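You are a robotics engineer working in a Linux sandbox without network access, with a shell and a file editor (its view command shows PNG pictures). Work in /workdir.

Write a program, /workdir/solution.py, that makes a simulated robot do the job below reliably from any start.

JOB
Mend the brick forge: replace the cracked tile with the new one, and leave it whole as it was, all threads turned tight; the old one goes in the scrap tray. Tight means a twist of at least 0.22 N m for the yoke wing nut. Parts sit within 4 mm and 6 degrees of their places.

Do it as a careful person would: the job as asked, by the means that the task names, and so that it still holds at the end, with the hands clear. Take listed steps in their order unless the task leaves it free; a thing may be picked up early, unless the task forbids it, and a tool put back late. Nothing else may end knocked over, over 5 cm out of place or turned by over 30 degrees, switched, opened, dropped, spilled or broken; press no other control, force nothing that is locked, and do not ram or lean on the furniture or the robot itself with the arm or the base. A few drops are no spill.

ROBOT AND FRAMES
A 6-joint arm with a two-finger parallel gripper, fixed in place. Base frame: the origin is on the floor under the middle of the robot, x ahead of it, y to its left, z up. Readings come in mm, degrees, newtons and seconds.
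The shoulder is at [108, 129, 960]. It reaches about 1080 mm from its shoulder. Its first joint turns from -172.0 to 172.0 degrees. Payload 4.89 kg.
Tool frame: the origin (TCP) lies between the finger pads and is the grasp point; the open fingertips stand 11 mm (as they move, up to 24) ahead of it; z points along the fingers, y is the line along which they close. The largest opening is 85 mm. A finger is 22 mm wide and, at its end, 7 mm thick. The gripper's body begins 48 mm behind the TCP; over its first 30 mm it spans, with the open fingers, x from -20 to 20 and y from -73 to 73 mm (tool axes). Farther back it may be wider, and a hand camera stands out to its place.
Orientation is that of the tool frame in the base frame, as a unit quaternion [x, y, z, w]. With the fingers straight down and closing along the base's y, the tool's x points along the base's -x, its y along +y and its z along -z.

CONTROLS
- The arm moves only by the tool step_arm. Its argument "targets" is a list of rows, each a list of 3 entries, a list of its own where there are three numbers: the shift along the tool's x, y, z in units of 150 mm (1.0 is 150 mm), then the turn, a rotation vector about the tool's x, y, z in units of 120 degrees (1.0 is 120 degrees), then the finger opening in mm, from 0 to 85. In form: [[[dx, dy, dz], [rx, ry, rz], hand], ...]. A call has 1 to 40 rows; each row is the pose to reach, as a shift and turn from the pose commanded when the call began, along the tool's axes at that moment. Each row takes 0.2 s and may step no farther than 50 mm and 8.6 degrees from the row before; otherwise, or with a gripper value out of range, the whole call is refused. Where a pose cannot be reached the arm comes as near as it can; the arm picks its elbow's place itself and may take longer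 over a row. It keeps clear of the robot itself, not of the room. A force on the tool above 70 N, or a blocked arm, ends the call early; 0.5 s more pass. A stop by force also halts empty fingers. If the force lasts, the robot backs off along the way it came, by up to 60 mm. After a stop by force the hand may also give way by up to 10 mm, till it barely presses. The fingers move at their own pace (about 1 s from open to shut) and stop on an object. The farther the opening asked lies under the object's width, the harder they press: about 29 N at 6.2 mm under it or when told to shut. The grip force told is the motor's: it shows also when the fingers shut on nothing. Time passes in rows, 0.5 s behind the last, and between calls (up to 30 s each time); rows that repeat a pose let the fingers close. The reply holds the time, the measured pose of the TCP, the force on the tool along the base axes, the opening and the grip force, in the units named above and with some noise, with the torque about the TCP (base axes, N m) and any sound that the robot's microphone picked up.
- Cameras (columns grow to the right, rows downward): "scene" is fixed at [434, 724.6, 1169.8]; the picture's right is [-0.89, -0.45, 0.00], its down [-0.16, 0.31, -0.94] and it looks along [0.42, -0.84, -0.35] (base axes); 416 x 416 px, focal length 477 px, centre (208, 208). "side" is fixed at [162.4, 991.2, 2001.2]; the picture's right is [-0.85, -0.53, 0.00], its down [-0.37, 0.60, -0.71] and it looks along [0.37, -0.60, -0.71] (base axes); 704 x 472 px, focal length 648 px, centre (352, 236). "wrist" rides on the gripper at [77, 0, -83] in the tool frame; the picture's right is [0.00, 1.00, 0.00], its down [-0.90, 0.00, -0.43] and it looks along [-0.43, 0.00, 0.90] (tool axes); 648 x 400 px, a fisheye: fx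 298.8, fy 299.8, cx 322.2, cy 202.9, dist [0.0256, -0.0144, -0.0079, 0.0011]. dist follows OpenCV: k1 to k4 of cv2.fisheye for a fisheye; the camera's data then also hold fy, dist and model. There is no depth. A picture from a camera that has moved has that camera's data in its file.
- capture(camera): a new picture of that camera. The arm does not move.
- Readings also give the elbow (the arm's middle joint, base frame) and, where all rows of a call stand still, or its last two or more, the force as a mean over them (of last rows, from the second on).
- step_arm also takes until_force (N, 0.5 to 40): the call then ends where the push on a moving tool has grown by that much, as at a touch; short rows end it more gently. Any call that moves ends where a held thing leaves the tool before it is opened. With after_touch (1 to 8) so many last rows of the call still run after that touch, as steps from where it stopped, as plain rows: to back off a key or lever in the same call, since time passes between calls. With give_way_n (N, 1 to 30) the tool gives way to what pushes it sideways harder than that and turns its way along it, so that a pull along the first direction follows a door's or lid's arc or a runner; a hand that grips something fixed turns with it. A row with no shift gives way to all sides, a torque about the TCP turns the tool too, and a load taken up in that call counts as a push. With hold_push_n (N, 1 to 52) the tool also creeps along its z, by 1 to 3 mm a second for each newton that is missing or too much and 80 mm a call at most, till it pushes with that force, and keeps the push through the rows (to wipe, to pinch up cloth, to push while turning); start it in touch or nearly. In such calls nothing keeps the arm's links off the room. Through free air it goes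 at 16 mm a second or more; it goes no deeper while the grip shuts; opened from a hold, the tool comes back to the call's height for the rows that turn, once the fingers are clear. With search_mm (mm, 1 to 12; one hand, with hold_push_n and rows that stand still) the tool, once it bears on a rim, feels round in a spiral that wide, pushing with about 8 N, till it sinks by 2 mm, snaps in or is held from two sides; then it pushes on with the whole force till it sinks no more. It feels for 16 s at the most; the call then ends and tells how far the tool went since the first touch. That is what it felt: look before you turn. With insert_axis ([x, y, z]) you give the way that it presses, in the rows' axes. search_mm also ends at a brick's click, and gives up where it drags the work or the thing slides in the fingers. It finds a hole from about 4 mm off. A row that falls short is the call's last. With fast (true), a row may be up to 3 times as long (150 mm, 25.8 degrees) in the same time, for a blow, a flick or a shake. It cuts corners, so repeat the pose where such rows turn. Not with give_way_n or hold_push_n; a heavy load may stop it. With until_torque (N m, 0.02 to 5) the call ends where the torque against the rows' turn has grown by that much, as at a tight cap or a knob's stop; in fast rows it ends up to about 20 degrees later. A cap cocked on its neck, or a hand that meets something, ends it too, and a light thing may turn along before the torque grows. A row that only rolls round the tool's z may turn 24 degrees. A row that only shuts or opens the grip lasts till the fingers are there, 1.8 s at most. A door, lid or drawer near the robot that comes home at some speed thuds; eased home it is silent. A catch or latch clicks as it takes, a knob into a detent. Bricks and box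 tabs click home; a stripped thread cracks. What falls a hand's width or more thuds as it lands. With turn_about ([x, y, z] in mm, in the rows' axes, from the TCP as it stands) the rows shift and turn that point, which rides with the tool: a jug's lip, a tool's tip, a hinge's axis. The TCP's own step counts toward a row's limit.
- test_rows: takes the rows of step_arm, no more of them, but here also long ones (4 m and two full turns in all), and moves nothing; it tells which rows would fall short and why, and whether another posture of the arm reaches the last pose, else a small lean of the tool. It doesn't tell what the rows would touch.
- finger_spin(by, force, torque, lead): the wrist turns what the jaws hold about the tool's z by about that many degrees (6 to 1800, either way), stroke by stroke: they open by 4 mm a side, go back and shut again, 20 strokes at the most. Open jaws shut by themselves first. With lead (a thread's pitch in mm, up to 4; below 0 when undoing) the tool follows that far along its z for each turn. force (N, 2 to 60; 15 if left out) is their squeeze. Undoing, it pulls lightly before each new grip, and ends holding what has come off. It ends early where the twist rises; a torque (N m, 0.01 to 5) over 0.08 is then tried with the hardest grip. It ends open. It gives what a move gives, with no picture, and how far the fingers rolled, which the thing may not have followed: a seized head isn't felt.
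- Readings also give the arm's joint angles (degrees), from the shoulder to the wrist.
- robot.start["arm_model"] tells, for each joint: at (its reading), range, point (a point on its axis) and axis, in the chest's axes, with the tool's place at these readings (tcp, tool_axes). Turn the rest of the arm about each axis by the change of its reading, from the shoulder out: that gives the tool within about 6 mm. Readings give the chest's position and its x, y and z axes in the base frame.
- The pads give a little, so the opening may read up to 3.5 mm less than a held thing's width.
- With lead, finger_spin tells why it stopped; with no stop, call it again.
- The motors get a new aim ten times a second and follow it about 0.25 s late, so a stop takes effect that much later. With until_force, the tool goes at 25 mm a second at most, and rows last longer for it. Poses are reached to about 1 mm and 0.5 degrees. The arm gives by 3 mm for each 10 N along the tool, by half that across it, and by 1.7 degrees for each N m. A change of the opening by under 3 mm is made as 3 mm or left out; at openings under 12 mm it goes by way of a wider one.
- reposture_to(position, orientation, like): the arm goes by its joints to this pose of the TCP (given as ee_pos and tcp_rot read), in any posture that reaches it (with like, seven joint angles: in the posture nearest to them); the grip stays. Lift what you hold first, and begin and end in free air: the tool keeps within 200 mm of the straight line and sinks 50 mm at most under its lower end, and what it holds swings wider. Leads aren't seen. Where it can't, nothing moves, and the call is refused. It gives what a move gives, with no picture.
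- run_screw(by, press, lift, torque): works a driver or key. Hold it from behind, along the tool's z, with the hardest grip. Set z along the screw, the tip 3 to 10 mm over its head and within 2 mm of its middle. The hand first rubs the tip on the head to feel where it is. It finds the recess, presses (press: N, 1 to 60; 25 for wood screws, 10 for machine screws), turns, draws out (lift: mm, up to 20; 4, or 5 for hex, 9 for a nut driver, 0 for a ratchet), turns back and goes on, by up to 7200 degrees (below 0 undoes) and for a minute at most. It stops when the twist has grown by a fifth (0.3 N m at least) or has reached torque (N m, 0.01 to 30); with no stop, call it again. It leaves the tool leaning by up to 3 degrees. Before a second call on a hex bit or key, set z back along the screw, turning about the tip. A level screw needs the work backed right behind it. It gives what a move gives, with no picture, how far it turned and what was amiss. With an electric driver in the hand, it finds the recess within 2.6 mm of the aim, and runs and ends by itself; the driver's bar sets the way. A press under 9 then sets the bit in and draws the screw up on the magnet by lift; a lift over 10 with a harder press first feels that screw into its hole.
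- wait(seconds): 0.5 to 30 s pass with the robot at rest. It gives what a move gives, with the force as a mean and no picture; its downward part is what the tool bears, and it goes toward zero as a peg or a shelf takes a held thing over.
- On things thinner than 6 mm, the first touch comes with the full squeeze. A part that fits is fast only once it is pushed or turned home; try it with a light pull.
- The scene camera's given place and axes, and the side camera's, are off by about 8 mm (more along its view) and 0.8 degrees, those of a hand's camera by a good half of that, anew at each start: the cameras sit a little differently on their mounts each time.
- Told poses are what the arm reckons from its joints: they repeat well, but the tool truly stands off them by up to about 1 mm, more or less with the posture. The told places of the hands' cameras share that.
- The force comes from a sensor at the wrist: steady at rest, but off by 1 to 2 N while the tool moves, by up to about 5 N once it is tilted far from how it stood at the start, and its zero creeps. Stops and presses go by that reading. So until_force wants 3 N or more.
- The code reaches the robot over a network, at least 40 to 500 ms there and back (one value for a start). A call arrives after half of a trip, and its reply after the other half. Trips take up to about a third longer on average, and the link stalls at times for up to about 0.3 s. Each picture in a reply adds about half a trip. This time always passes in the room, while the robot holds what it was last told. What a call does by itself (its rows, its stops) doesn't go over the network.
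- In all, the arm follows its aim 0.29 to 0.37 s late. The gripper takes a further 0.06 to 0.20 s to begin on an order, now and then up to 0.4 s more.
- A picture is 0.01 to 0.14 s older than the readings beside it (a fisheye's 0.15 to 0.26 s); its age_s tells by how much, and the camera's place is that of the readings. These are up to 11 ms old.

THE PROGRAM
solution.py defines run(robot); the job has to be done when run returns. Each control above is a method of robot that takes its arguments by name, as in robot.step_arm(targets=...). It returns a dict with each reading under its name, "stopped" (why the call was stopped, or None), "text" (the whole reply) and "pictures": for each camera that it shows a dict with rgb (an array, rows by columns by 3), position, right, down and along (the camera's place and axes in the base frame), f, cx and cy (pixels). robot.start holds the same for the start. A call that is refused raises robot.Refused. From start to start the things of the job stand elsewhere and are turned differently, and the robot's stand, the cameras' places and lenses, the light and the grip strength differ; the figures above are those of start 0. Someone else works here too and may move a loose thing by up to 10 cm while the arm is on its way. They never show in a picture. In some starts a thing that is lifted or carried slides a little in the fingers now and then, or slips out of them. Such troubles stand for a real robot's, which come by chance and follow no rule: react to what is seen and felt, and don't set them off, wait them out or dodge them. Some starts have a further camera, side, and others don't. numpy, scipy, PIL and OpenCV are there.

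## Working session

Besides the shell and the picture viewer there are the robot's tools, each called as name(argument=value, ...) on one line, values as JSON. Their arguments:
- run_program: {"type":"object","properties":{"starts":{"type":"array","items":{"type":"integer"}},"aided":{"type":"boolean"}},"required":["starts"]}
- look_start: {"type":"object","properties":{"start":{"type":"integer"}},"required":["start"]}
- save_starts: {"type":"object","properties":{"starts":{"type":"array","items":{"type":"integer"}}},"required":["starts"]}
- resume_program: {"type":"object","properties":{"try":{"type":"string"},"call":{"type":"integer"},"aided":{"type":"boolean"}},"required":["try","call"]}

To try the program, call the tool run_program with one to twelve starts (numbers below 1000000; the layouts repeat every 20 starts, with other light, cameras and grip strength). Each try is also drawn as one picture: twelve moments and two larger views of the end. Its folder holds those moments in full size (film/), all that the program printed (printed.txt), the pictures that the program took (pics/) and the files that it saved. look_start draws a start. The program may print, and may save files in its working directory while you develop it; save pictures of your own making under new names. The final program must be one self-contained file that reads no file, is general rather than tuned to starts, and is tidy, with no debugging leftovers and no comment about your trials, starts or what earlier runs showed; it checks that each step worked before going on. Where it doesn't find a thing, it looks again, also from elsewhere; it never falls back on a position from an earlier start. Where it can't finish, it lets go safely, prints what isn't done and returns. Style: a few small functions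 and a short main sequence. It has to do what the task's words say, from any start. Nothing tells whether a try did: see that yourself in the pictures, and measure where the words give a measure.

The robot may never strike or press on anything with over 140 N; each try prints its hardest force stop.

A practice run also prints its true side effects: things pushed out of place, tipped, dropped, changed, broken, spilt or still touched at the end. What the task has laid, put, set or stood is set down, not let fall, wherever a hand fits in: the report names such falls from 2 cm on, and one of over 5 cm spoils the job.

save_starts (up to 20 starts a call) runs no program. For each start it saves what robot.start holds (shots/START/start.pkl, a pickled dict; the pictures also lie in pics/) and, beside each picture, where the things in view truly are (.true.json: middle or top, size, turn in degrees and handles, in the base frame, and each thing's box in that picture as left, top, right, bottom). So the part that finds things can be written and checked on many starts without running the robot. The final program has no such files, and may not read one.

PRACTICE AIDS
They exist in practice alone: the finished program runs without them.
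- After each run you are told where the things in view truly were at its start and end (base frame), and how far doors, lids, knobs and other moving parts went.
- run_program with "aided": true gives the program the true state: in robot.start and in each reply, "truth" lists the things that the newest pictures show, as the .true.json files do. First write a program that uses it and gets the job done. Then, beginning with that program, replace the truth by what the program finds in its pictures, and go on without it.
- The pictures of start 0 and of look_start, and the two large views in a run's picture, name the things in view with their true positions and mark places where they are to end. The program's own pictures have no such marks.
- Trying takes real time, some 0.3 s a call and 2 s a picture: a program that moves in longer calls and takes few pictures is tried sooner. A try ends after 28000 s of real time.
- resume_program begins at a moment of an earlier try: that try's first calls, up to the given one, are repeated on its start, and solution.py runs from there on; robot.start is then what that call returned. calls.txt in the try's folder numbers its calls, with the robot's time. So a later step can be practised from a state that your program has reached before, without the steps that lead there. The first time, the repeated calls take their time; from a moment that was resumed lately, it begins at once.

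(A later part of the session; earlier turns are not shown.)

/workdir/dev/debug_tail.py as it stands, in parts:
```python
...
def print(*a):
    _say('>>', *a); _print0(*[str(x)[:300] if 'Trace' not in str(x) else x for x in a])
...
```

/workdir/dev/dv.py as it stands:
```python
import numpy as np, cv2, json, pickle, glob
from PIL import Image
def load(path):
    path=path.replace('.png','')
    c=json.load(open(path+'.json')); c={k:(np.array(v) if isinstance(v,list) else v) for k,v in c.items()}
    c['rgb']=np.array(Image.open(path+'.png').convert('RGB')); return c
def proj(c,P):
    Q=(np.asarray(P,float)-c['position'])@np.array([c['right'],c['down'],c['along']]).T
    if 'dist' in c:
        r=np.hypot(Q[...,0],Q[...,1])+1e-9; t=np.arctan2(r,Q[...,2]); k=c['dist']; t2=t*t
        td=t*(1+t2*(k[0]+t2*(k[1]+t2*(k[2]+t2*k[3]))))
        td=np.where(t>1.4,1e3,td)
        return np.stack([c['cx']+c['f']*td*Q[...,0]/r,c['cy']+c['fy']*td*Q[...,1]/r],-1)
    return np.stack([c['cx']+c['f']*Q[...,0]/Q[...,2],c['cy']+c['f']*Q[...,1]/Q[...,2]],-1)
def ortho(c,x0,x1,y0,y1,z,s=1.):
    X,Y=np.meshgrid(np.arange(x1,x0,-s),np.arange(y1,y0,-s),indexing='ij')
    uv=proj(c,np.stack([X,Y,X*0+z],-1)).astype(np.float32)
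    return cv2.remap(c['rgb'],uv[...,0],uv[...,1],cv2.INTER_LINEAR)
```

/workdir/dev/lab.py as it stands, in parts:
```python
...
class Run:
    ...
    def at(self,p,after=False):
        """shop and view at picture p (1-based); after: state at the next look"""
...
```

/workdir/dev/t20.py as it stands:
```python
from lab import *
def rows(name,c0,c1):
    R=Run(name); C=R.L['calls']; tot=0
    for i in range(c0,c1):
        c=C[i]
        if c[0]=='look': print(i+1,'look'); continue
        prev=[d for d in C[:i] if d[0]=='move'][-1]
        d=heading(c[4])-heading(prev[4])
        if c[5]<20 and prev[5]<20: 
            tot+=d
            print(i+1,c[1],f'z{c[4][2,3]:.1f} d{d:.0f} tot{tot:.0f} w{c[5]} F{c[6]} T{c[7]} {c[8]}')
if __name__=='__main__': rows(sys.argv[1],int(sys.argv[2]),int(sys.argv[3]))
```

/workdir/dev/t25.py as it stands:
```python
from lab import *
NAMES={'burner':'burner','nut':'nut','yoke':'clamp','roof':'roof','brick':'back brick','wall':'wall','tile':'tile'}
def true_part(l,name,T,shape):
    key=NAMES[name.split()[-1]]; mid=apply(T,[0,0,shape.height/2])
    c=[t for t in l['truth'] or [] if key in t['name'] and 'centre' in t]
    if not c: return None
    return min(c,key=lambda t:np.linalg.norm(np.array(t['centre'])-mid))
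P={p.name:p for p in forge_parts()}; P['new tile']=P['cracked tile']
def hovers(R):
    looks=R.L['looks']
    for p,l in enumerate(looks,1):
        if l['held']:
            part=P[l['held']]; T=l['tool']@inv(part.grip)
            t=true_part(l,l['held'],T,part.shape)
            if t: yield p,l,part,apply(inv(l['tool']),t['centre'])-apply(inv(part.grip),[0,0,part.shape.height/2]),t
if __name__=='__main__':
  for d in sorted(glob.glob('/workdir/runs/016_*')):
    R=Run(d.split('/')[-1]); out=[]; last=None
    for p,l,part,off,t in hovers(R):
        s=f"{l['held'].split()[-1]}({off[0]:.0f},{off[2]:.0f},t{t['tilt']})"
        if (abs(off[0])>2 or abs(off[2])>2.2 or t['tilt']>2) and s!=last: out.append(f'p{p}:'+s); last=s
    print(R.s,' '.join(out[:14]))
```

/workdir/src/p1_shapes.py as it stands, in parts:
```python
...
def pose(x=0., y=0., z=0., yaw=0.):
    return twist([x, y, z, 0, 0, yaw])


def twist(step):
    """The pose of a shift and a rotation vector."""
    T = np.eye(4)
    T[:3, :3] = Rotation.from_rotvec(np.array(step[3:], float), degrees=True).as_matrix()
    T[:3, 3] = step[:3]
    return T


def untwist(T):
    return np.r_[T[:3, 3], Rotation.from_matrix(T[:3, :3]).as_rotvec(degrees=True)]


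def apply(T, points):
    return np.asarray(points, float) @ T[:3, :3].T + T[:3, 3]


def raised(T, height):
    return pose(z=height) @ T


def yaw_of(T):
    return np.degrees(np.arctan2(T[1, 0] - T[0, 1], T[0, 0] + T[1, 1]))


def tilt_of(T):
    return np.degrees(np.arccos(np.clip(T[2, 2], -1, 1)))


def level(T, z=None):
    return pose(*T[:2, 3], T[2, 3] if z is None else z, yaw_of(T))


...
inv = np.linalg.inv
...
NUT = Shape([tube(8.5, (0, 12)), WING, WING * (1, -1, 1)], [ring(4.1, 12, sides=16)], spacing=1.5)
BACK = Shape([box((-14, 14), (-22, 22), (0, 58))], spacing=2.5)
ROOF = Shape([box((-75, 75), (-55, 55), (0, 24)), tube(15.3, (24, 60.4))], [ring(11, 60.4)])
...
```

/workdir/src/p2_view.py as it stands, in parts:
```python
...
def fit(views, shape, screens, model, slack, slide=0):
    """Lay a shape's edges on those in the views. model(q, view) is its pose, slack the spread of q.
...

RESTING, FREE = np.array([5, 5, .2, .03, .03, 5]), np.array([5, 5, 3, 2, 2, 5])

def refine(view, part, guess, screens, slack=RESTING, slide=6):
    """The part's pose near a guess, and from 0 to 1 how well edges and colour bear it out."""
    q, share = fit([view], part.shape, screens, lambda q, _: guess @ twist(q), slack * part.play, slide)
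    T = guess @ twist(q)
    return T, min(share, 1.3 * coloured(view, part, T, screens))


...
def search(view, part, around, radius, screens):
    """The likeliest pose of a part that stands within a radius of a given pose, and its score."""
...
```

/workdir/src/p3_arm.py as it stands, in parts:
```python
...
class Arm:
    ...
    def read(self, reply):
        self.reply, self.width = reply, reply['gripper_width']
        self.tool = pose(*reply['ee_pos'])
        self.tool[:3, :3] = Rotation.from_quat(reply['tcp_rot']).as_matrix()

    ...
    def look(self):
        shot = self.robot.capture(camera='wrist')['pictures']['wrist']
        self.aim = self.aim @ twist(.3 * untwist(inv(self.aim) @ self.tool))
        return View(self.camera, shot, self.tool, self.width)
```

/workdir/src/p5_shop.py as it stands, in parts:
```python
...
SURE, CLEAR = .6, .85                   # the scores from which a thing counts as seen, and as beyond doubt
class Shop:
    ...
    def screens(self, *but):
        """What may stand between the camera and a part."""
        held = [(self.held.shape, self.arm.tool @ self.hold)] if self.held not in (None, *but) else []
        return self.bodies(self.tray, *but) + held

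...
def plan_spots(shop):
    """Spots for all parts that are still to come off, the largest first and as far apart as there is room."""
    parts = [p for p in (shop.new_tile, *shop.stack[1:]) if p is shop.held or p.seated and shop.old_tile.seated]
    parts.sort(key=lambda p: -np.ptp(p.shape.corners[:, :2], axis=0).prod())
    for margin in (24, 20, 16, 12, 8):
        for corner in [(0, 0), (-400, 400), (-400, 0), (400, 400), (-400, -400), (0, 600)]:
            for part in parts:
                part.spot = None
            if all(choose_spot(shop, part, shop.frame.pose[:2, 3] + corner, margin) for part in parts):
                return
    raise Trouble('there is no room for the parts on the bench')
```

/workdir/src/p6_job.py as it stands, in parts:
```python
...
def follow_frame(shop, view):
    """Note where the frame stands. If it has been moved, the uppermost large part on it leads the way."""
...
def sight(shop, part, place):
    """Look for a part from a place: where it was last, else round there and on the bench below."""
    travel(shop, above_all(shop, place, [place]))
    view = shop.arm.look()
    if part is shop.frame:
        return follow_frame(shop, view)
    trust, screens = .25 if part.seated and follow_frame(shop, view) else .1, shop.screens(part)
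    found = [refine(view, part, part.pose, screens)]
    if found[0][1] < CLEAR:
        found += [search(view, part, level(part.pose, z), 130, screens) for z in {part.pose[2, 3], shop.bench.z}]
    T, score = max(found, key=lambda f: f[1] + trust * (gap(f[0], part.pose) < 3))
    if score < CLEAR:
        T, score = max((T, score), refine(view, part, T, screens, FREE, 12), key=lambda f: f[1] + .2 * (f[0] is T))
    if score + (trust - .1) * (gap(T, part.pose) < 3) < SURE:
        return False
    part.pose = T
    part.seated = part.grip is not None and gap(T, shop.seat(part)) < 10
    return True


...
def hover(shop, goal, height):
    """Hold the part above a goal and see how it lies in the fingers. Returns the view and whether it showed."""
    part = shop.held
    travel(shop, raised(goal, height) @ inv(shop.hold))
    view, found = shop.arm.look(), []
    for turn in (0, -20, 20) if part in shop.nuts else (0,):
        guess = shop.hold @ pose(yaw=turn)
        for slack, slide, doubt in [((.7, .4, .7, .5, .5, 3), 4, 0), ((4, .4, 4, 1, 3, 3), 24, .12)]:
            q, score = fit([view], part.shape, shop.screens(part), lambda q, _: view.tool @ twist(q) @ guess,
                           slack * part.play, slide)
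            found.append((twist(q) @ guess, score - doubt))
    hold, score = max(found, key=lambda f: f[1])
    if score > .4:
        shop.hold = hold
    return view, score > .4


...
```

View /tmp/a.png

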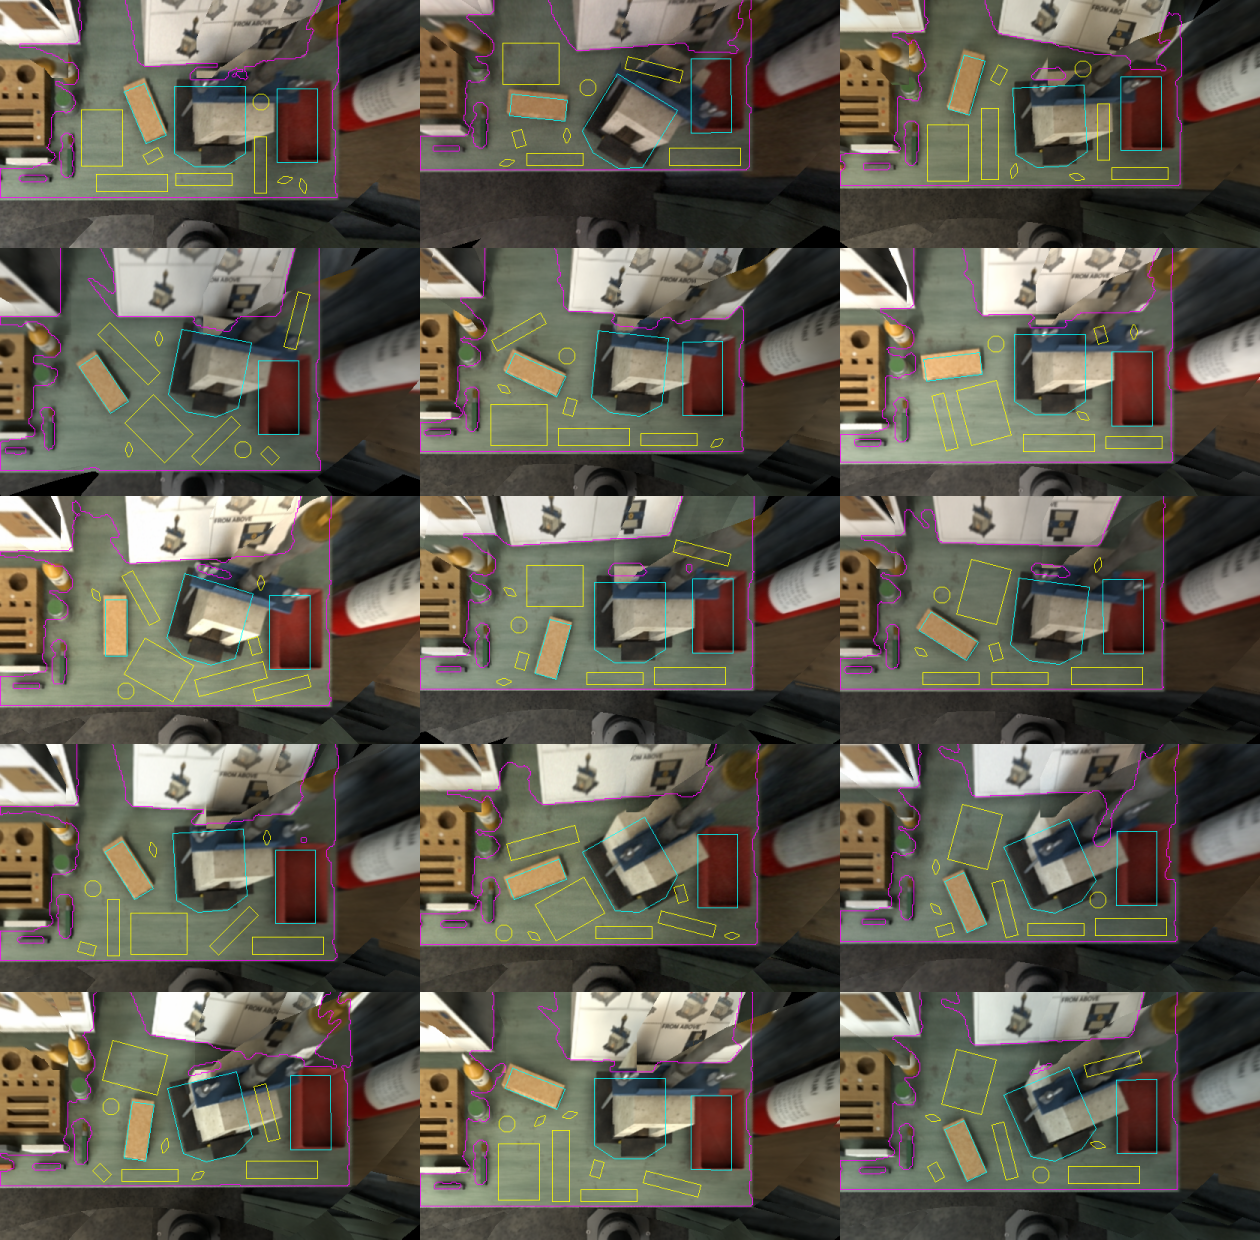

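```bash
cd /workdir; python3 - <<'E'
p='src/p2_view.py'; s=open(p).read()
s=s.replace("RESTING, FREE = np.array([5, 5, .2, .03, .03, 5]), np.array([5, 5, 3, 2, 2, 5])","RESTING, FIRM, SLID = np.array([(5, 5, .2, .03, .03, 5), (.7, .3, .7, .3, .5, 3), (3, .3, 3, .3, 3, 3)])")
s+='''

def in_hand(view, part, hold, screens):
    """A held part's pose on the tool, and its score. It may have slid or tipped in the fingers, a nut also turned."""
    def tried(guess, slack, slide):
        q, score = fit([view], part.shape, screens, lambda q, _: view.tool @ twist(q) @ guess, slack * part.play, slide)
        return twist(q) @ guess, score

    holds = [hold @ pose(yaw=turn) for turn in ((0, -20, 20) if part.shape is NUT else (0,))]
    firm = max((tried(guess, FIRM, 4) for guess in holds), key=lambda f: f[1])
    if firm[1] > .92:
        return firm
    slid = max((tried(raised(guess, drop), SLID, 10) for guess in holds for drop in range(-3, 16, 3)), key=lambda f: f[1])
    slid = tried(slid[0], SLID, 0)
    return slid if slid[1] > firm[1] + .08 else firm
'''
open(p,'w').write(s)
p='src/p6_job.py'; s=open(p).read()
a=s.index("    view, found = shop.arm.look(), []"); b=s.index("    if score > .4:")
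s=s[:a]+"    view = shop.arm.look()\n    hold, score = in_hand(view, part, shop.hold, shop.screens(part))\n"+s[b:]
s=s.replace("""    if score < CLEAR:
        T, score = max((T, score), refine(view, part, T, screens, FREE, 12), key=lambda f: f[1] + .2 * (f[0] is T))
""","")
open(p,'w').write(s)
p='src/p5_shop.py'; s=open(p).read()
s=s.replace("""        for corner in [(0, 0), (-400, 400), (-400, 0), (400, 400), (-400, -400), (0, 600)]:
""","""        for angle in range(0, 360, 18):
            corner = (500 if angle else 0) * pose(yaw=angle)[:2, 0]
""")
open(p,'w').write(s)
E
cd dev; cat > t27.py <<'E'
from t25 import *
import re
from multiprocessing import Pool
def one(name):
    R=Run(name); hp={int(m) for m in re.findall(r'p(\d+)\] hover',open(R.dir+'/trace.txt').read())}; out=[]; prev=None
    for p,l,part,off,t in hovers(R):
        if p not in hp or t['tilt']>15: continue
        shop,v=R.at(p); t0=time.time()
        hold,s=in_hand(v,shop.held,inv(part.grip) if shop.held not in shop.nuts else shop.hold,shop.screens(shop.held))
        err=apply(hold,[0,0,part.shape.height/2])-apply(inv(l['tool']),t['centre'])
        out.append((name,p,l['held'].split()[-1],off,err,tilt_of(l['tool']@hold),t['tilt'],s,time.time()-t0))
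    return out
if __name__=='__main__':
    res=sum(Pool(2).map(one,[d.split('/')[-1] for g in sys.argv[1:] for d in sorted(glob.glob('/workdir/runs/'+g))]),[])
    for k in sorted({r[2] for r in res}):
        rs=[r for r in res if r[2]==k]; e=np.array([r[4] for r in rs])
        print(k,len(rs),'mean',e.mean(0),'sd',e.std(0),'score',np.percentile([r[7] for r in rs],[0,10,50]),f'{np.mean([r[8] for r in rs]):.1f}s')
    for r in res:
        if abs(r[4]).max()>2.2 or abs(r[5]-r[6])>2.2: print(r[0],r[1],r[2],'slid',r[3].round(),'err',r[4].round(1),f'tilt {r[5]:.1f}/{r[6]} s{r[7]:.2f}')
E
OMP_NUM_THREADS=1 python3 t27.py '016_*' '015_*'
```

```text
brick 51 mean [ 0.33 -0.17 -0.73] sd [0.86 0.44 0.8 ] score [0.91 0.95 0.96] 0.1s
burner 21 mean [-0.2  -0.24  0.42] sd [0.41 0.39 0.57] score [0.59 0.61 0.72] 0.3s
nut 108 mean [ 0.47 -0.13 -0.75] sd [0.86 0.41 1.15] score [0.59 0.69 0.81] 0.6s
roof 25 mean [ 0.07  0.01 -0.7 ] sd [0.89 0.47 1.24] score [0.36 0.62 0.89] 0.2s
tile 24 mean [ 0.46 -0.31  0.32] sd [0.48 0.45 0.47] score [0.87 0.91 0.96] 0.1s
wall 37 mean [-0.2  -0.27  0.99] sd [0.58 0.52 0.87] score [0.84 0.91 0.95] 0.1s
yoke 22 mean [-0.05 -0.09 -0.06] sd [0.67 0.44 0.42] score [0.71 0.77 0.85] 0.3s
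016_start1 11 nut slid [-0.  0.  0.] err [ 1.7 -0.7 -2. ] tilt 3.3/0 s0.86
016_start1 14 nut slid [-0. -0.  0.] err [-0.8 -0.2  1.9] tilt 3.6/0 s0.82
016_start16 31 nut slid [-1.  1.  0.] err [ 1.6 -1.  -2.2] tilt 0.2/1 s0.72
016_start18 14 nut slid [-1. -0. -0.] err [-2.4 -0.1  4. ] tilt 5.6/0 s0.78
016_start19 36 roof slid [-1. -0. 14.] err [-0.2  0.1  0.3] tilt 3.6/6 s0.55
016_start2 29 wall slid [-1. -0.  0.] err [-1.  -0.6  5. ] tilt 0.7/0 s0.99
016_start20 42 roof slid [2. 0. 3.] err [-2.7 -1.4 -5.8] tilt 4.2/13 s0.44
016_start20 64 roof slid [1. 1. 2.] err [-0.7 -0.4 -2.4] tilt 0.9/12 s0.36
016_start7 14 nut slid [-0.  0.  4.] err [ 0.5  0.  -0.2] tilt 3.9/1 s0.68
016_start7 75 nut slid [-1. -0.  0.] err [ 1.9  0.6 -2.8] tilt 1.0/0 s0.79
016_start8 53 nut slid [ 0. -0.  7.] err [ 1.   0.4 -2.9] tilt 2.2/1 s0.87
016_start9 54 nut slid [-1. -0. -1.] err [ 2.8  0.  -1.8] tilt 0.2/0 s0.81
015_start3 60 nut slid [ 0. -0.  0.] err [ 1.7 -0.2 -2.7] tilt 0.2/2 s0.82
015_start3 62 nut slid [ 1. -1. -0.] err [ 1.3  0.3 -2.8] tilt 0.1/1 s0.83
015_start3 66 nut slid [ 0. -0. -0.] err [ 2.1 -0.2 -2.5] tilt 4.7/4 s0.82
015_start3 67 nut slid [-0. -0.  1.] err [ 1.2 -0.2 -1.5] tilt 0.3/3 s0.84
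015_start3 68 nut slid [-0. -0. -0.] err [ 1.  -0.3 -0.7] tilt 0.4/4 s0.81
015_start3 69 nut slid [0. 0. 1.] err [ 1.8 -0.7 -3. ] tilt 4.3/3 s0.92
015_start3 70 nut slid [ 2. -0. -0.] err [-0.5 -0.4 -1.2] tilt 0.1/4 s0.80
015_start3 74 nut slid [-0. -1.  1.] err [ 0.5  0.1 -1. ] tilt 0.4/3 s0.84
015_start3 75 nut slid [-0. -0.  1.] err [ 0.3 -0.4 -0.8] tilt 0.2/4 s0.72
015_start3 76 nut slid [-0.  0.  1.] err [-0.2 -0.7  0.2] tilt 6.4/4 s0.83
015_start3 78 nut slid [ 1. -0.  1.] err [ 1.5 -0.3 -4.3] tilt 5.0/6 s0.83
015_start3 83 nut slid [-0. -0.  1.] err [ 0.3  0.  -0.6] tilt 0.3/5 s0.71
015_start3 84 nut slid [ 0. -0.  1.] err [-0.3 -0.3 -0.4] tilt 0.2/5 s0.82
015_start3 86 nut slid [ 1. -0.  1.] err [-1.1 -0.3 -0.4] tilt 0.1/6 s0.63
015_start3 92 nut slid [0. 0. 1.] err [ 0.2 -0.7 -0.3] tilt 0.3/5 s0.74
015_start3 93 nut slid [ 0. -1.  0.] err [ 0.2  0.2 -0. ] tilt 0.0/6 s0.76
015_start3 94 nut slid [ 1. -0.  0.] err [ 1.9 -0.2 -3.4] tilt 4.9/6 s0.84
015_start4 11 nut slid [-1. -0. -0.] err [-0.9 -0.1  2.1] tilt 2.9/0 s0.76
015_start4 14 nut slid [-1. -0. -1.] err [-2.  -0.3  3.5] tilt 4.9/0 s0.71
015_start4 59 nut slid [-0.  0. -0.] err [ 0.8 -0.4 -0.8] tilt 0.6/5 s0.79
015_start4 60 nut slid [ 0.  1. -0.] err [ 0.3 -0.6 -1. ] tilt 0.7/5 s0.83
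015_start4 61 nut slid [ 0. -0. -0.] err [ 1.3  0.2 -1.4] tilt 0.6/4 s0.86
015_start4 62 nut slid [ 1. -1. -1.] err [-0.   0.4 -0.6] tilt 5.5/3 s0.79
015_start4 66 nut slid [ 0. -1. -0.] err [ 2.6  0.7 -3.2] tilt 2.9/5 s0.82
015_start4 67 nut slid [ 0.  0. -1.] err [ 0.6 -0.3 -0.4] tilt 0.6/5 s0.83
015_start4 68 nut slid [ 0.  0. -1.] err [ 0.8 -0.2 -0.8] tilt 0.5/4 s0.84
015_start4 69 nut slid [ 1. -0. -1.] err [ 0.   0.3 -0.7] tilt 0.4/6 s0.81
015_start4 70 nut slid [ 1. -0. -1.] err [-0.1  0.5 -0.5] tilt 0.2/5 s0.69
015_start4 74 nut slid [-1.  0. -1.] err [ 0.8 -0.3 -0.1] tilt 0.2/4 s0.83
015_start4 75 nut slid [-0. -0. -1.] err [ 1.   0.1 -0.8] tilt 0.5/5 s0.84
015_start4 76 nut slid [ 0. -1. -1.] err [ 0.6  0.7 -0.7] tilt 0.3/5 s0.79
015_start4 82 nut slid [-0.  1. -0.] err [ 0.9 -0.5 -0.5] tilt 0.2/4 s0.86
015_start4 83 nut slid [ 0. -0.  0.] err [ 0.4  0.2 -0.9] tilt 0.3/5 s0.76
015_start4 84 nut slid [ 1.  0. -0.] err [ 0.2 -0.2 -0.8] tilt 0.8/5 s0.83
015_start4 85 nut slid [ 1.  0. -1.] err [ 0.7 -0.3 -0.9] tilt 0.4/5 s0.87
015_start4 91 nut slid [ 0.  0. -0.] err [ 0.2 -0.2 -0.8] tilt 0.2/4 s0.81
015_start4 92 nut slid [-0. -0. -0.] err [ 1.1  0.  -0.4] tilt 0.5/5 s0.78
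015_start4 93 nut slid [ 0.  0. -1.] err [ 0.7 -0.1 -0.7] tilt 0.7/5 s0.88
```

```bash
cd /workdir; python3 - <<'E'
p='src/p2_view.py'; s=open(p).read()
s=s.replace("RESTING, FIRM, SLID = np.array([(5, 5, .2, .03, .03, 5), (.7, .3, .7, .3, .5, 3), (3, .3, 3, .3, 3, 3)])",
"""# The spread of a pose (shift and turn): of a part that rests, and of one that is held firmly, has slid or has tipped.
RESTING, FIRM, SLID, TIPPED = np.array([(5, 5, .2, .03, .03, 5), (.7, .3, .7, .3, .5, 3),
                                        (.5, .3, 3, .3, .5, 3), (2, .3, 2, .3, 3, 3)])""")
a=s.index("    def tried(guess")
s=s[:a]+'''    def tried(guess, slack, slide, doubt):
        q, score = fit([view], part.shape, screens, lambda q, _: view.tool @ twist(q) @ guess, slack * part.play, slide)
        return twist(q) @ guess, score - doubt

    holds = [hold @ pose(yaw=turn) for turn in ((0, -20, 20) if part.shape is NUT else (0,))]
    found = [tried(guess, FIRM, 4, 0) for guess in holds]
    if found[0][1] < .92:
        found += [tried(raised(guess, drop), SLID, 6, .08) for guess in holds for drop in range(-3, 16, 3)]
        found += [tried(raised(hold, drop), TIPPED, 16, .2) for drop in range(0, 16, 5)]
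    return max(found, key=lambda f: f[1])
'''
open(p,'w').write(s)
E
cd dev; OMP_NUM_THREADS=1 python3 t27.py '016_*' '014_*'
```

```text
brick 49 mean [ 0.3  -0.18 -0.74] sd [0.89 0.4  0.78] score [0.75 0.87 0.95] 0.1s
burner 23 mean [-0.26 -0.13  0.28] sd [0.57 0.48 0.78] score [0.59 0.6  0.68] 0.4s
nut 50 mean [-0.03 -0.15 -0.42] sd [0.76 0.52 0.63] score [0.35 0.65 0.79] 0.6s
roof 27 mean [-0.01  0.15 -0.5 ] sd [0.97 0.5  1.02] score [0.35 0.59 0.87] 0.3s
tile 25 mean [ 0.32 -0.25  0.4 ] sd [0.67 0.5  0.46] score [0.87 0.88 0.94] 0.1s
wall 44 mean [-0.5  -0.23  0.85] sd [0.77 0.48 0.92] score [0.46 0.89 0.95] 0.1s
yoke 22 mean [-0.2  -0.07  0.02] sd [0.68 0.5  0.37] score [0.71 0.77 0.84] 0.4s
016_start11 26 wall slid [ 2. -0.  5.] err [-0.4 -0.6  1.8] tilt 2.1/7 s0.56
016_start16 31 nut slid [-1.  1.  0.] err [ 1.6 -1.  -2.2] tilt 0.2/1 s0.72
016_start19 36 roof slid [-1. -0. 14.] err [ 0.1  1.  -3.5] tilt 1.0/6 s0.38
016_start20 42 roof slid [2. 0. 3.] err [-3.7 -0.6  2.4] tilt 2.6/13 s0.35
016_start20 64 roof slid [1. 1. 2.] err [-0.7 -0.4 -2.4] tilt 0.9/12 s0.36
014_start0 29 wall slid [3. 0. 5.] err [-1.3 -0.9 -4. ] tilt 1.0/8 s0.46
014_start3 46 wall slid [ 1. -0. -0.] err [-2.6 -0.2  2. ] tilt 0.8/0 s0.90
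014_start7 8 burner slid [ 0. -0.  4.] err [ 0.9  0.5 -2.6] tilt 0.1/0 s0.60
```

```bash
cd /workdir; python3 - <<'E'
p='src/p2_view.py'; s=open(p).read()
s=s.replace("""        found += [tried(raised(hold, drop), TIPPED, 16, .2) for drop in range(0, 16, 5)]""","""        found += [tried(twist([0, 0, drop, 0, tip, 0]) @ hold, TIPPED, 12, .18) for drop in (0, 5, 10) for tip in (-7, 0, 7)]""")
open(p,'w').write(s)
E
cd dev; OMP_NUM_THREADS=1 python3 t27.py '016_*' '014_*' | tail -7; cat > t28.py <<'E'
import pickle,glob,sys,numpy as np
for g in sys.argv[1:]:
  for d in sorted(glob.glob('/workdir/runs/'+g)):
    try: L=pickle.load(open(d+'/log.pkl','rb')); L['looks']
    except Exception: continue
    last={}; out=[]
    for p,l in enumerate(L['looks'],1):
        names=[t['name'] for t in l['truth'] or []]
        for t in l['truth'] or []:
            n=t['name']
            if names.count(n)>1 or 'nut' in n or 'wall' in n: continue
            c=np.array(t.get('centre',t.get('top')))
            mine=any(k in n for k in('burner','yoke','roof','back','tile'))
            if n in last and np.linalg.norm(c[:2]-last[n][0][:2])>6 and not (mine and (abs(c[2]-last[n][0][2])>5 or l['held'])):
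                out.append(f'p{last[n][1]}-{p} {n} {(c-last[n][0]).round()}')
            last[n]=(c,p)
    print(d.split('/')[-1],out[:5])
E
python3 t28.py '01[2-6]_*' | grep -v '\[\]'
```

```text
wall 44 mean [-0.51 -0.2   0.97] sd [0.78 0.47 0.56] score [0.75 0.89 0.95] 0.1s
yoke 22 mean [-0.2  -0.07  0.02] sd [0.68 0.5  0.37] score [0.71 0.77 0.84] 0.5s
016_start16 31 nut slid [-1.  1.  0.] err [ 1.6 -1.  -2.2] tilt 0.2/1 s0.72
016_start20 42 roof slid [2. 0. 3.] err [-0.3 -0.2 -1.6] tilt 10.2/13 s0.43
016_start20 64 roof slid [1. 1. 2.] err [-0.7 -0.4 -2.4] tilt 0.9/12 s0.36
014_start3 46 wall slid [ 1. -0. -0.] err [-2.6 -0.2  2. ] tilt 0.8/0 s0.90
014_start7 8 burner slid [ 0. -0.  4.] err [ 0.9  0.5 -2.6] tilt 0.1/0 s0.60
016_start20 ['p87-88 brick forge frame [-10. -16.   0.]', 'p129-130 brick forge frame [ -8. -21.   0.]']
```

```bash
cd /workdir/dev; cat > t29.py <<'E'
from lab import *
import re
for d in sorted(glob.glob('/workdir/runs/01[56]_*')):
    R=Run(d.split('/')[-1]); tr=open(R.dir+'/trace.txt').read().split('\n')
    for i,line in enumerate(tr):
        m=re.search(r'c(\d+) p(\d+)\] hover back brick',line)
        if m and 'frame' in tr[i+1] and 'lower' in tr[i+2]:
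            p=int(m[2]); c=int(re.search(r' c(\d+) ',tr[i+2])[1]); miss=float(re.search(r'lower (\S+)',tr[i+2])[1])
            shop,v=R.at(p); b=shop.held; hold,s=in_hand(v,b,shop.hold,shop.screens(b)); shop.hold=hold
            before=[w.pose for w in shop.stack[1:3]]; f0=shop.frame.pose
            follow_frame(shop,v); mids=[]; ss=[]
            for w in shop.stack[1:3]:
                T,sc=refine(v,w,w.pose,shop.screens(w)); mids.append(T@inv(w.seat)@b.seat); ss.append(sc)
            calls=R.L['calls']; k=int(m[1])+1
            stop=[cc for cc in calls[k:c] if cc[0]=='move' and cc[2]][0]
            at=stop[4]@hold if miss>30 else calls[k-1][4]@hold if calls[k-1][0]=='move' else calls[k][4]@hold
            yf=untwist(inv(shop.frame.pose@b.seat)@at); yw=untwist(inv(level(np.mean(mids,0)))@at)
            old=untwist(inv(level(np.mean([shop.frame.pose@inv(f0)@T@inv(w.seat)@b.seat for T,w in zip(before,shop.stack[1:3])],0)))@at)
            print(R.s,p,'OK ' if miss<30 else 'hit',f'frame y{yf[1]:.1f} walls y{yw[1]:.1f} yaw{yw[5]:.1f} oldwalls y{old[1]:.1f} gap {47.4+untwist(inv(mids[1])@mids[0])[1]:.1f} flip {yaw_of(b.seat):.0f}',np.round(ss,2))
E
python3 t29.py
```

```text
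3 44 hit frame y0.2 walls y0.9 yaw0.2 oldwalls y0.7 gap 48.4 flip 180 [0.96 1.  ]
3 45 OK  frame y-0.3 walls y0.1 yaw-0.3 oldwalls y0.2 gap 48.0 flip 180 [0.98 1.  ]
4 45 OK  frame y-0.1 walls y0.3 yaw-0.2 oldwalls y0.2 gap 48.2 flip 180 [1. 1.]
11 50 OK  frame y-0.1 walls y0.1 yaw0.5 oldwalls y0.2 gap 46.6 flip 0 [0.92 0.99]
18 44 hit frame y0.2 walls y0.2 yaw0.1 oldwalls y0.7 gap 47.4 flip 180 [0.97 1.  ]
18 45 hit frame y0.4 walls y0.3 yaw0.0 oldwalls y0.9 gap 47.1 flip 180 [1. 1.]
18 46 hit frame y0.6 walls y0.4 yaw0.1 oldwalls y1.1 gap 47.0 flip 180 [0.96 1.  ]
18 47 OK  frame y-1.4 walls y-1.6 yaw0.1 oldwalls y-0.9 gap 47.0 flip 180 [0.99 1.  ]
18 50 hit frame y-0.7 walls y-1.1 yaw0.3 oldwalls y-0.2 gap 47.3 flip 180 [0.85 1.  ]
18 51 hit frame y0.2 walls y-0.1 yaw0.2 oldwalls y0.7 gap 47.2 flip 180 [1. 1.]
18 52 hit frame y0.5 walls y0.2 yaw-0.2 oldwalls y1.0 gap 47.1 flip 180 [0.96 1.  ]
18 53 OK  frame y-1.0 walls y-1.2 yaw-0.1 oldwalls y-0.5 gap 46.8 flip 180 [0.95 1.  ]
18 56 hit frame y-0.3 walls y-0.7 yaw0.2 oldwalls y0.2 gap 46.9 flip 180 [0.99 1.  ]
18 57 hit frame y0.5 walls y0.2 yaw0.1 oldwalls y1.0 gap 46.7 flip 180 [0.98 1.  ]
18 58 hit frame y1.0 walls y0.6 yaw0.3 oldwalls y1.5 gap 46.3 flip 180 [0.99 1.  ]
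18 59 OK  frame y-0.9 walls y-1.3 yaw0.3 oldwalls y-0.4 gap 46.2 flip 180 [0.99 1.  ]
2 44 OK  frame y0.6 walls y0.3 yaw-0.2 oldwalls y0.2 gap 46.9 flip 0 [0.98 0.93]
6 54 OK  frame y0.2 walls y0.5 yaw-0.1 oldwalls y0.3 gap 47.7 flip 180 [0.99 1.  ]
7 44 OK  frame y0.5 walls y0.4 yaw0.0 oldwalls y0.0 gap 48.5 flip 180 [1. 1.]
7 47 hit frame y0.8 walls y0.6 yaw-0.3 oldwalls y0.4 gap 48.6 flip 180 [1. 1.]
7 48 hit frame y0.7 walls y0.7 yaw-0.3 oldwalls y0.2 gap 48.8 flip 180 [0.99 1.  ]
7 49 OK  frame y0.5 walls y0.3 yaw0.1 oldwalls y0.1 gap 48.7 flip 180 [0.98 1.  ]
7 52 hit frame y0.1 walls y0.1 yaw-0.3 oldwalls y-0.3 gap 48.9 flip 180 [1. 1.]
7 53 OK  frame y0.3 walls y0.1 yaw0.3 oldwalls y-0.1 gap 48.7 flip 180 [0.97 1.  ]
7 56 OK  frame y-0.1 walls y-0.3 yaw-0.1 oldwalls y-0.6 gap 48.6 flip 180 [1. 1.]
7 57 OK  frame y-0.5 walls y-0.5 yaw-0.1 oldwalls y-0.9 gap 48.6 flip 180 [1.   0.96]
7 58 hit frame y1.0 walls y0.9 yaw-0.3 oldwalls y0.6 gap 48.6 flip 180 [1.   0.96]
7 59 OK  frame y-1.3 walls y-1.4 yaw0.4 oldwalls y-1.7 gap 48.7 flip 180 [1. 1.]
7 62 hit frame y0.6 walls y0.6 yaw-1.3 oldwalls y0.2 gap 48.5 flip 180 [1. 1.]
7 63 hit frame y1.3 walls y1.3 yaw-0.5 oldwalls y0.9 gap 48.7 flip 180 [1. 1.]
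7 64 hit frame y1.6 walls y1.5 yaw-0.0 oldwalls y1.2 gap 48.5 flip 180 [1.   0.96]
7 65 OK  frame y-0.5 walls y-0.5 yaw-0.2 oldwalls y-0.9 gap 48.6 flip 180 [0.99 1.  ]
7 66 OK  frame y-1.1 walls y-1.1 yaw0.3 oldwalls y-1.5 gap 48.1 flip 180 [0.99 1.  ]
8 44 OK  frame y-0.3 walls y-0.1 yaw-0.1 oldwalls y0.2 gap 48.1 flip 180 [0.99 1.  ]
9 45 OK  frame y-0.4 walls y-0.1 yaw0.5 oldwalls y0.1 gap 47.0 flip 0 [0.91 0.91]
```

```bash
cd /workdir/dev; cat > t30.py <<'E'
from t25 import *
import re
R=Run('016_start2')
print({t['name']:t['size'] for l in R.L['looks'] for t in l['truth'] if 'size' in t and any(k in t['name'] for k in('back','wall','tile','roof'))})
# fit the brick's size on views where it stands on the bench and in the hand
from scipy.optimize import minimize
rows=[]
for d in sorted(glob.glob('/workdir/runs/01[56]_*')):
    R=Run(d.split('/')[-1]); tr=open(R.dir+'/trace.txt').read()
    ps=[int(m) for m in re.findall(r'p(\d+)\] see back brick brick:[^\n]*moved[^s\n]*\n',tr)][:2]
    for p in ps:
        shop,v=R.at(p,True); b=shop.stack[3]; T0=level(b.pose,shop.bench.z)
        model=lambda q,_: T0@twist([q[0],q[1],0,0,0,q[2]])@np.diag([1+q[3]/28,1+q[4]/44,1+q[5]/58,1])
        q,s=fit([v],BACK,shop.screens(b),model,np.array([5,5,5,3,3,.2]),4); rows.append([*q[3:],s,shop.bench.z-740])
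print(np.array(rows).round(1).T, np.median(rows,0))
E
python3 t30.py
```

```text
{'new tile': [58.0, 150.0, 20.0], 'stepped wall brick': [32.0, 150.0, 80.0], 'back brick': [45.0, 28.0, 59.0], 'roof brick': [110.0, 150.0, 60.0], 'cracked tile': [58.0, 150.0, 20.0]}
[[ 0.1  0.2  0.1 -0.1  0.4  0.4  0.4  0.3  0.3  0.4 -0.1  0.1  0.4  0.2  0.3  0.3  0.2  0.5]
 [ 0.2  0.2  0.6  0.9  0.1 -0.   0.  -0.   0.8  0.5  0.6  0.3  0.7  0.5 -0.  -0.3  0.8  0.2]
 [ 0.   0.  -0.  -0.   0.   0.   0.   0.   0.   0.   0.   0.   0.   0.   0.   0.   0.   0. ]
 [ 1.   1.   1.   1.   0.9  1.   1.   0.9  1.   1.   1.   1.   1.   1.   1.   1.   1.   0.9]
 [ 0.5  0.5 -0.3 -0.3 -0.4 -0.4 -0.4 -0.4 -0.5 -0.5 -0.7 -0.7 -0.2 -0.2  0.1  0.1 -0.5 -0.5]] [ 0.29  0.26  0.03  1.   -0.39]
```

```bash
cd /workdir; sed -i 's/BACK = Shape(\[box((-14, 14), (-22, 22), (0, 58))\]/BACK = Shape([box((-14, 14), (-22.5, 22.5), (0, 58.8))]/' src/p1_shapes.py; cd dev; sed -i 's/in_hand(v,b,shop.hold,/in_hand(v,b,in_hand(v,b,shop.hold,shop.screens(b))[0],/; s/gap {47.4/pitch {untwist(hold@b.grip)[4]:.1f} gap {47.4/; s/,np.round(ss,2))/)/' t29.py; python3 t29.py | awk '{print $1,$2,$3,$5,$7,$10,$12,$14}' | sort -k5.2n | column -c 200; python3 t27.py '016_*' | grep brick
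```

```text
brick 46 mean [-0.44 -0.21  0.53] sd [0.87 0.4  0.67] score [0.77 0.79 0.89] 0.2s
016_start15 23 brick slid [ 2.  1. 11.] err [-2.5 -0.6  0.4] tilt 0.4/1 s0.89bash: column: command not found
```

```bash
cd /workdir/dev; python3 t29.py | awk '{print substr($7,2),$1,$2,$3,$5,$12,$14}' | sort -n | paste - - - 
```

```text
-0.7 18 47 OK y-0.5 1.3 47.1	-0.7 7 59 OK y-0.5 -3.8 48.7	-0.6 18 59 OK y-0.2 -2.7 46.2
-0.4 18 53 OK y-0.2 2.2 46.9	-0.4 7 66 OK y-0.3 -4.4 48.1	-0.1 18 50 hit y0.3 1.8 47.3
0.2 7 57 OK y0.3 -3.8 48.6	0.3 7 65 OK y0.3 -4.2 48.7	0.5 18 56 hit y0.9 -2.6 47.0
0.7 18 51 hit y1.0 2.2 47.1	0.7 9 45 OK y0.4 0.5 47.0	0.8 7 53 OK y1.0 -2.9 48.7
0.9 18 57 hit y1.3 -2.6 46.7	0.9 8 44 OK y0.6 0.7 48.1	1.0 11 50 OK y0.7 0.8 46.6
1.0 18 44 hit y1.0 1.3 47.4	1.0 3 45 OK y0.6 1.2 48.0	1.1 18 52 hit y1.3 2.2 47.1
1.1 2 44 OK y1.4 -0.4 46.9	1.1 7 49 OK y1.3 -3.4 48.7	1.2 18 45 hit y1.3 1.3 47.1
1.2 18 46 hit y1.5 1.3 47.0	1.2 4 45 OK y0.8 0.5 48.2	1.2 6 54 OK y0.9 0.7 47.7
1.2 7 44 OK y1.2 0.8 48.5	1.4 18 58 hit y1.7 -2.7 46.3	1.4 7 56 OK y1.5 -4.5 48.6
1.6 7 47 hit y1.8 -3.2 48.5	1.6 7 48 hit y1.5 -3.2 48.8	1.7 7 52 hit y1.7 -3.7 48.9
1.7 7 58 hit y1.8 -3.7 48.5	1.8 3 44 hit y1.2 1.2 48.4	2.1 7 62 hit y2.1 -4.2 48.5
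2.5 7 63 hit y2.5 -4.5 48.7	2.8 7 64 hit y2.9 -4.6 48.5	
```

```bash
cd /workdir/runs; for r in 2 6 7 8 9 11 18; do echo $r $(grep -h '\] tight' 016_start$r/trace.txt | sed -E 's/.*, ([-0-9.]+)\] rise (.*)/\1@\2/') $(grep -c 'lifts False' 016_start$r/trace.txt); done; c=$(grep -n 'see right wing nut' 016_start8/trace.txt | tail -4 | head -1); echo $c | cut -c1-80; cd ../dev; python3 t20.py 016_start8 520 600 | cut -c1-100 | grep -v 'd0 ' | head -50; grep -h 'hover.*nut' -A2 ../runs/016_start{2,6,7,8,9,11,18}/trace.txt | grep -A1 'frame:' | grep lower | cut -c1-70
```

```text
2 0.24@0.28 0.29@0.32 0.43@0.26 0.56@0.22 0.57@0.16 2
6 0.37@0.24 0.39@0.27 0.46@0.44 0.88@0.16 0.55@0.34 2
7 0.29@0.24 0.23@0.12 0.48@0.32 0.45@0.03 0.62@0.22 2
8 0.24@0.27 0.27@0.31 0.44@0.22 0.49@0.21 0.43@0.11 2
9 0.25@0.27 0.34@0.30 0.46@0.24 0.44@0.22 0.54@0.15 2
11 0.26@0.22 0.21@0.36 0.43@0.19 0.44@0.29 0.56@0.06 2
18 0.24@0.31 0.32@0.34 0.43@0.30 0.57@0.24 0.53@0.20 2
83:[1040s c494 p57] see right wing nut frame:0.94 nut:0.94 moved[-0.6 0. 0. 0.7]
521 look
526 2 z902.0 d-4 tot-4 w16.6 F[0.4, -0.3, -0.2] T[0.08, 0.06, 0.02] None
527 30 z901.7 d-113 tot-116 w16.6 F[0.5, -1.2, -0.3] T[0.19, 0.07, 0.04] None
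531 11 z901.4 d-16 tot-132 w16.6 F[0.1, -0.6, -0.3] T[0.08, 0.02, -0.08] stopped in row 5: the torqu
533 2 z901.4 d-4 tot-136 w16.6 F[-0.2, -0.5, 0.2] T[0.09, 0.06, 0.08] None
534 20 z901.3 d-34 tot-170 w15.7 F[0.5, -0.4, -0.3] T[0.07, 0.06, -0.18] stopped in row 6: the torqu
536 2 z901.3 d-4 tot-173 w16.0 F[0.3, -0.4, 0.3] T[0.09, 0.03, 0.18] None
537 2 z901.3 d-4 tot-177 w16.0 F[0.1, -0.2, -0.1] T[0.04, -0.03, 0.27] None
541 look
546 2 z902.2 d-4 tot-181 w16.6 F[-2.2, -1.9, -0.1] T[0.06, 0.07, 0.07] None
547 14 z902.0 d-51 tot-232 w15.7 F[-3.9, -0.3, 0.4] T[0.11, 0.24, 0.09] None
551 26 z901.2 d-1 tot-234 w15.7 F[-0.1, -0.6, -0.4] T[0.14, 0.04, -0.11] stopped in row 2: the torqu
553 2 z901.2 d-4 tot-237 w15.7 F[1.0, -0.4, -0.2] T[0.06, 0.06, 0.11] None
554 20 z901.2 d-19 tot-256 w15.7 F[0.3, -0.7, 0.0] T[0.14, 0.02, -0.11] stopped in row 3: the torque
556 2 z901.1 d-3 tot-259 w16.0 F[0.7, -0.2, 0.0] T[0.05, 0.06, 0.23] None
557 2 z901.1 d-4 tot-264 w16.0 F[0.6, -1.4, -0.1] T[0.23, 0.06, 0.16] None
558 2 z901.1 d-4 tot-268 w16.0 F[0.9, -0.8, -0.1] T[0.03, 0.15, 0.24] None
559 2 z901.1 d-4 tot-272 w16.0 F[0.3, -1.3, -0.2] T[0.07, 0.07, 0.25] None
560 2 z901.1 d-4 tot-276 w16.0 F[0.3, -0.5, -0.5] T[-0.02, 0.02, 0.35] None
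561 2 z901.1 d-4 tot-279 w16.0 F[1.0, -0.4, 0.1] T[-0.11, 0.08, 0.39] None
562 2 z901.1 d-4 tot-284 w16.3 F[-0.4, -1.4, 0.6] T[0.26, 0.05, 0.32] None
563 2 z901.1 d-4 tot-287 w16.3 F[0.1, -1.5, 0.7] T[-0.04, 0.15, 0.42] None
564 2 z901.1 d-4 tot-291 w16.3 F[-0.8, -1.2, 0.8] T[0.25, 0.02, 0.44] None
568 look
573 2 z900.8 d-4 tot-295 w16.6 F[-0.4, -0.2, 0.2] T[0.05, 0.02, 0.06] None
574 37 z900.7 d-21 tot-316 w16.0 F[0.6, -0.6, -0.1] T[0.11, 0.09, -0.03] stopped in row 7: the torqu
576 2 z900.7 d-3 tot-319 w16.0 F[0.0, -0.7, -0.1] T[0.04, -0.03, 0.35] None
577 2 z900.7 d-3 tot-322 w16.3 F[-0.6, -1.0, 0.3] T[0.24, -0.07, 0.49] None
581 look
586 2 z901.3 d-4 tot-326 w16.6 F[-2.1, 1.2, -0.1] T[0.18, 0.07, 0.1] None
587 38 z901.3 d-22 tot-348 w16.0 F[0.0, 0.4, 0.0] T[0.01, 0.0, -0.02] stopped in row 7: the torque g
589 2 z901.3 d-3 tot-351 w16.0 F[0.2, -0.8, 0.0] T[0.02, 0.07, 0.37] None
590 2 z901.4 d-4 tot-355 w16.6 F[-2.1, -1.2, 0.9] T[0.2, -0.05, 0.43] None
594 look
596 look
[900s c368 p53]   lower 13.2 off[ 0.1  0.  13.2 -0. ] F[ 0.9 -1.1  0.9
[1068s c431 p56]   lower -0.2 off[ 0.2  1.  -0.2  0.1] F[2.9 1.7 1.6]
[812s c392 p63]   lower -0.2 off[ 0.   0.7 -0.2 -0.1] F[ 1.4 -2.  -0.6
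[964s c457 p66]   lower 0.3 off[ 0.3  0.1  0.3 -0.1] F[ 0.7  0.6 -0.1]
[1129s c528 p75]   lower 0.2 off[-0.2  0.2  0.2  0.1] F[-0.3  0.4  0.1
[1289s c593 p78]   lower -0.4 off[ 0.  -0.4 -0.4  0.1] F[-1.1  0.2 -0.
[759s c372 p53]   lower 3.2 off[ 0.2 -1.3  3.2 -0.1] F[0.3 3.6 0.6]
[912s c439 p56]   lower 13.4 off[-0.5  0.1 13.4  0.1] F[ 0.3 -0.3 -0.3
[877s c376 p54]   lower 1.8 off[ 0.6 -0.7  1.8  0. ] F[0.1 1.  0.2]
[1034s c438 p57]   lower 0.1 off[-0.  -0.4  0.1  0.2] F[-0.8  1.1  0.2
[928s c430 p59]   lower -0.1 off[ 0.2  0.9 -0.1  0.1] F[ 3.3  2.3 -0.5
[1078s c492 p62]   lower 0.5 off[ 0.5  0.5  0.5 -0.2] F[ 2.9  2.1 -0.2
[1003s c474 p68]   lower -0.2 off[-0.2  0.6 -0.2 -0.1] F[ 0.5 -2.3  1.
[1162s c539 p71]   lower 0.4 off[ 0.3 -0.2  0.4  0. ] F[-0.2  0.5  0.2
```

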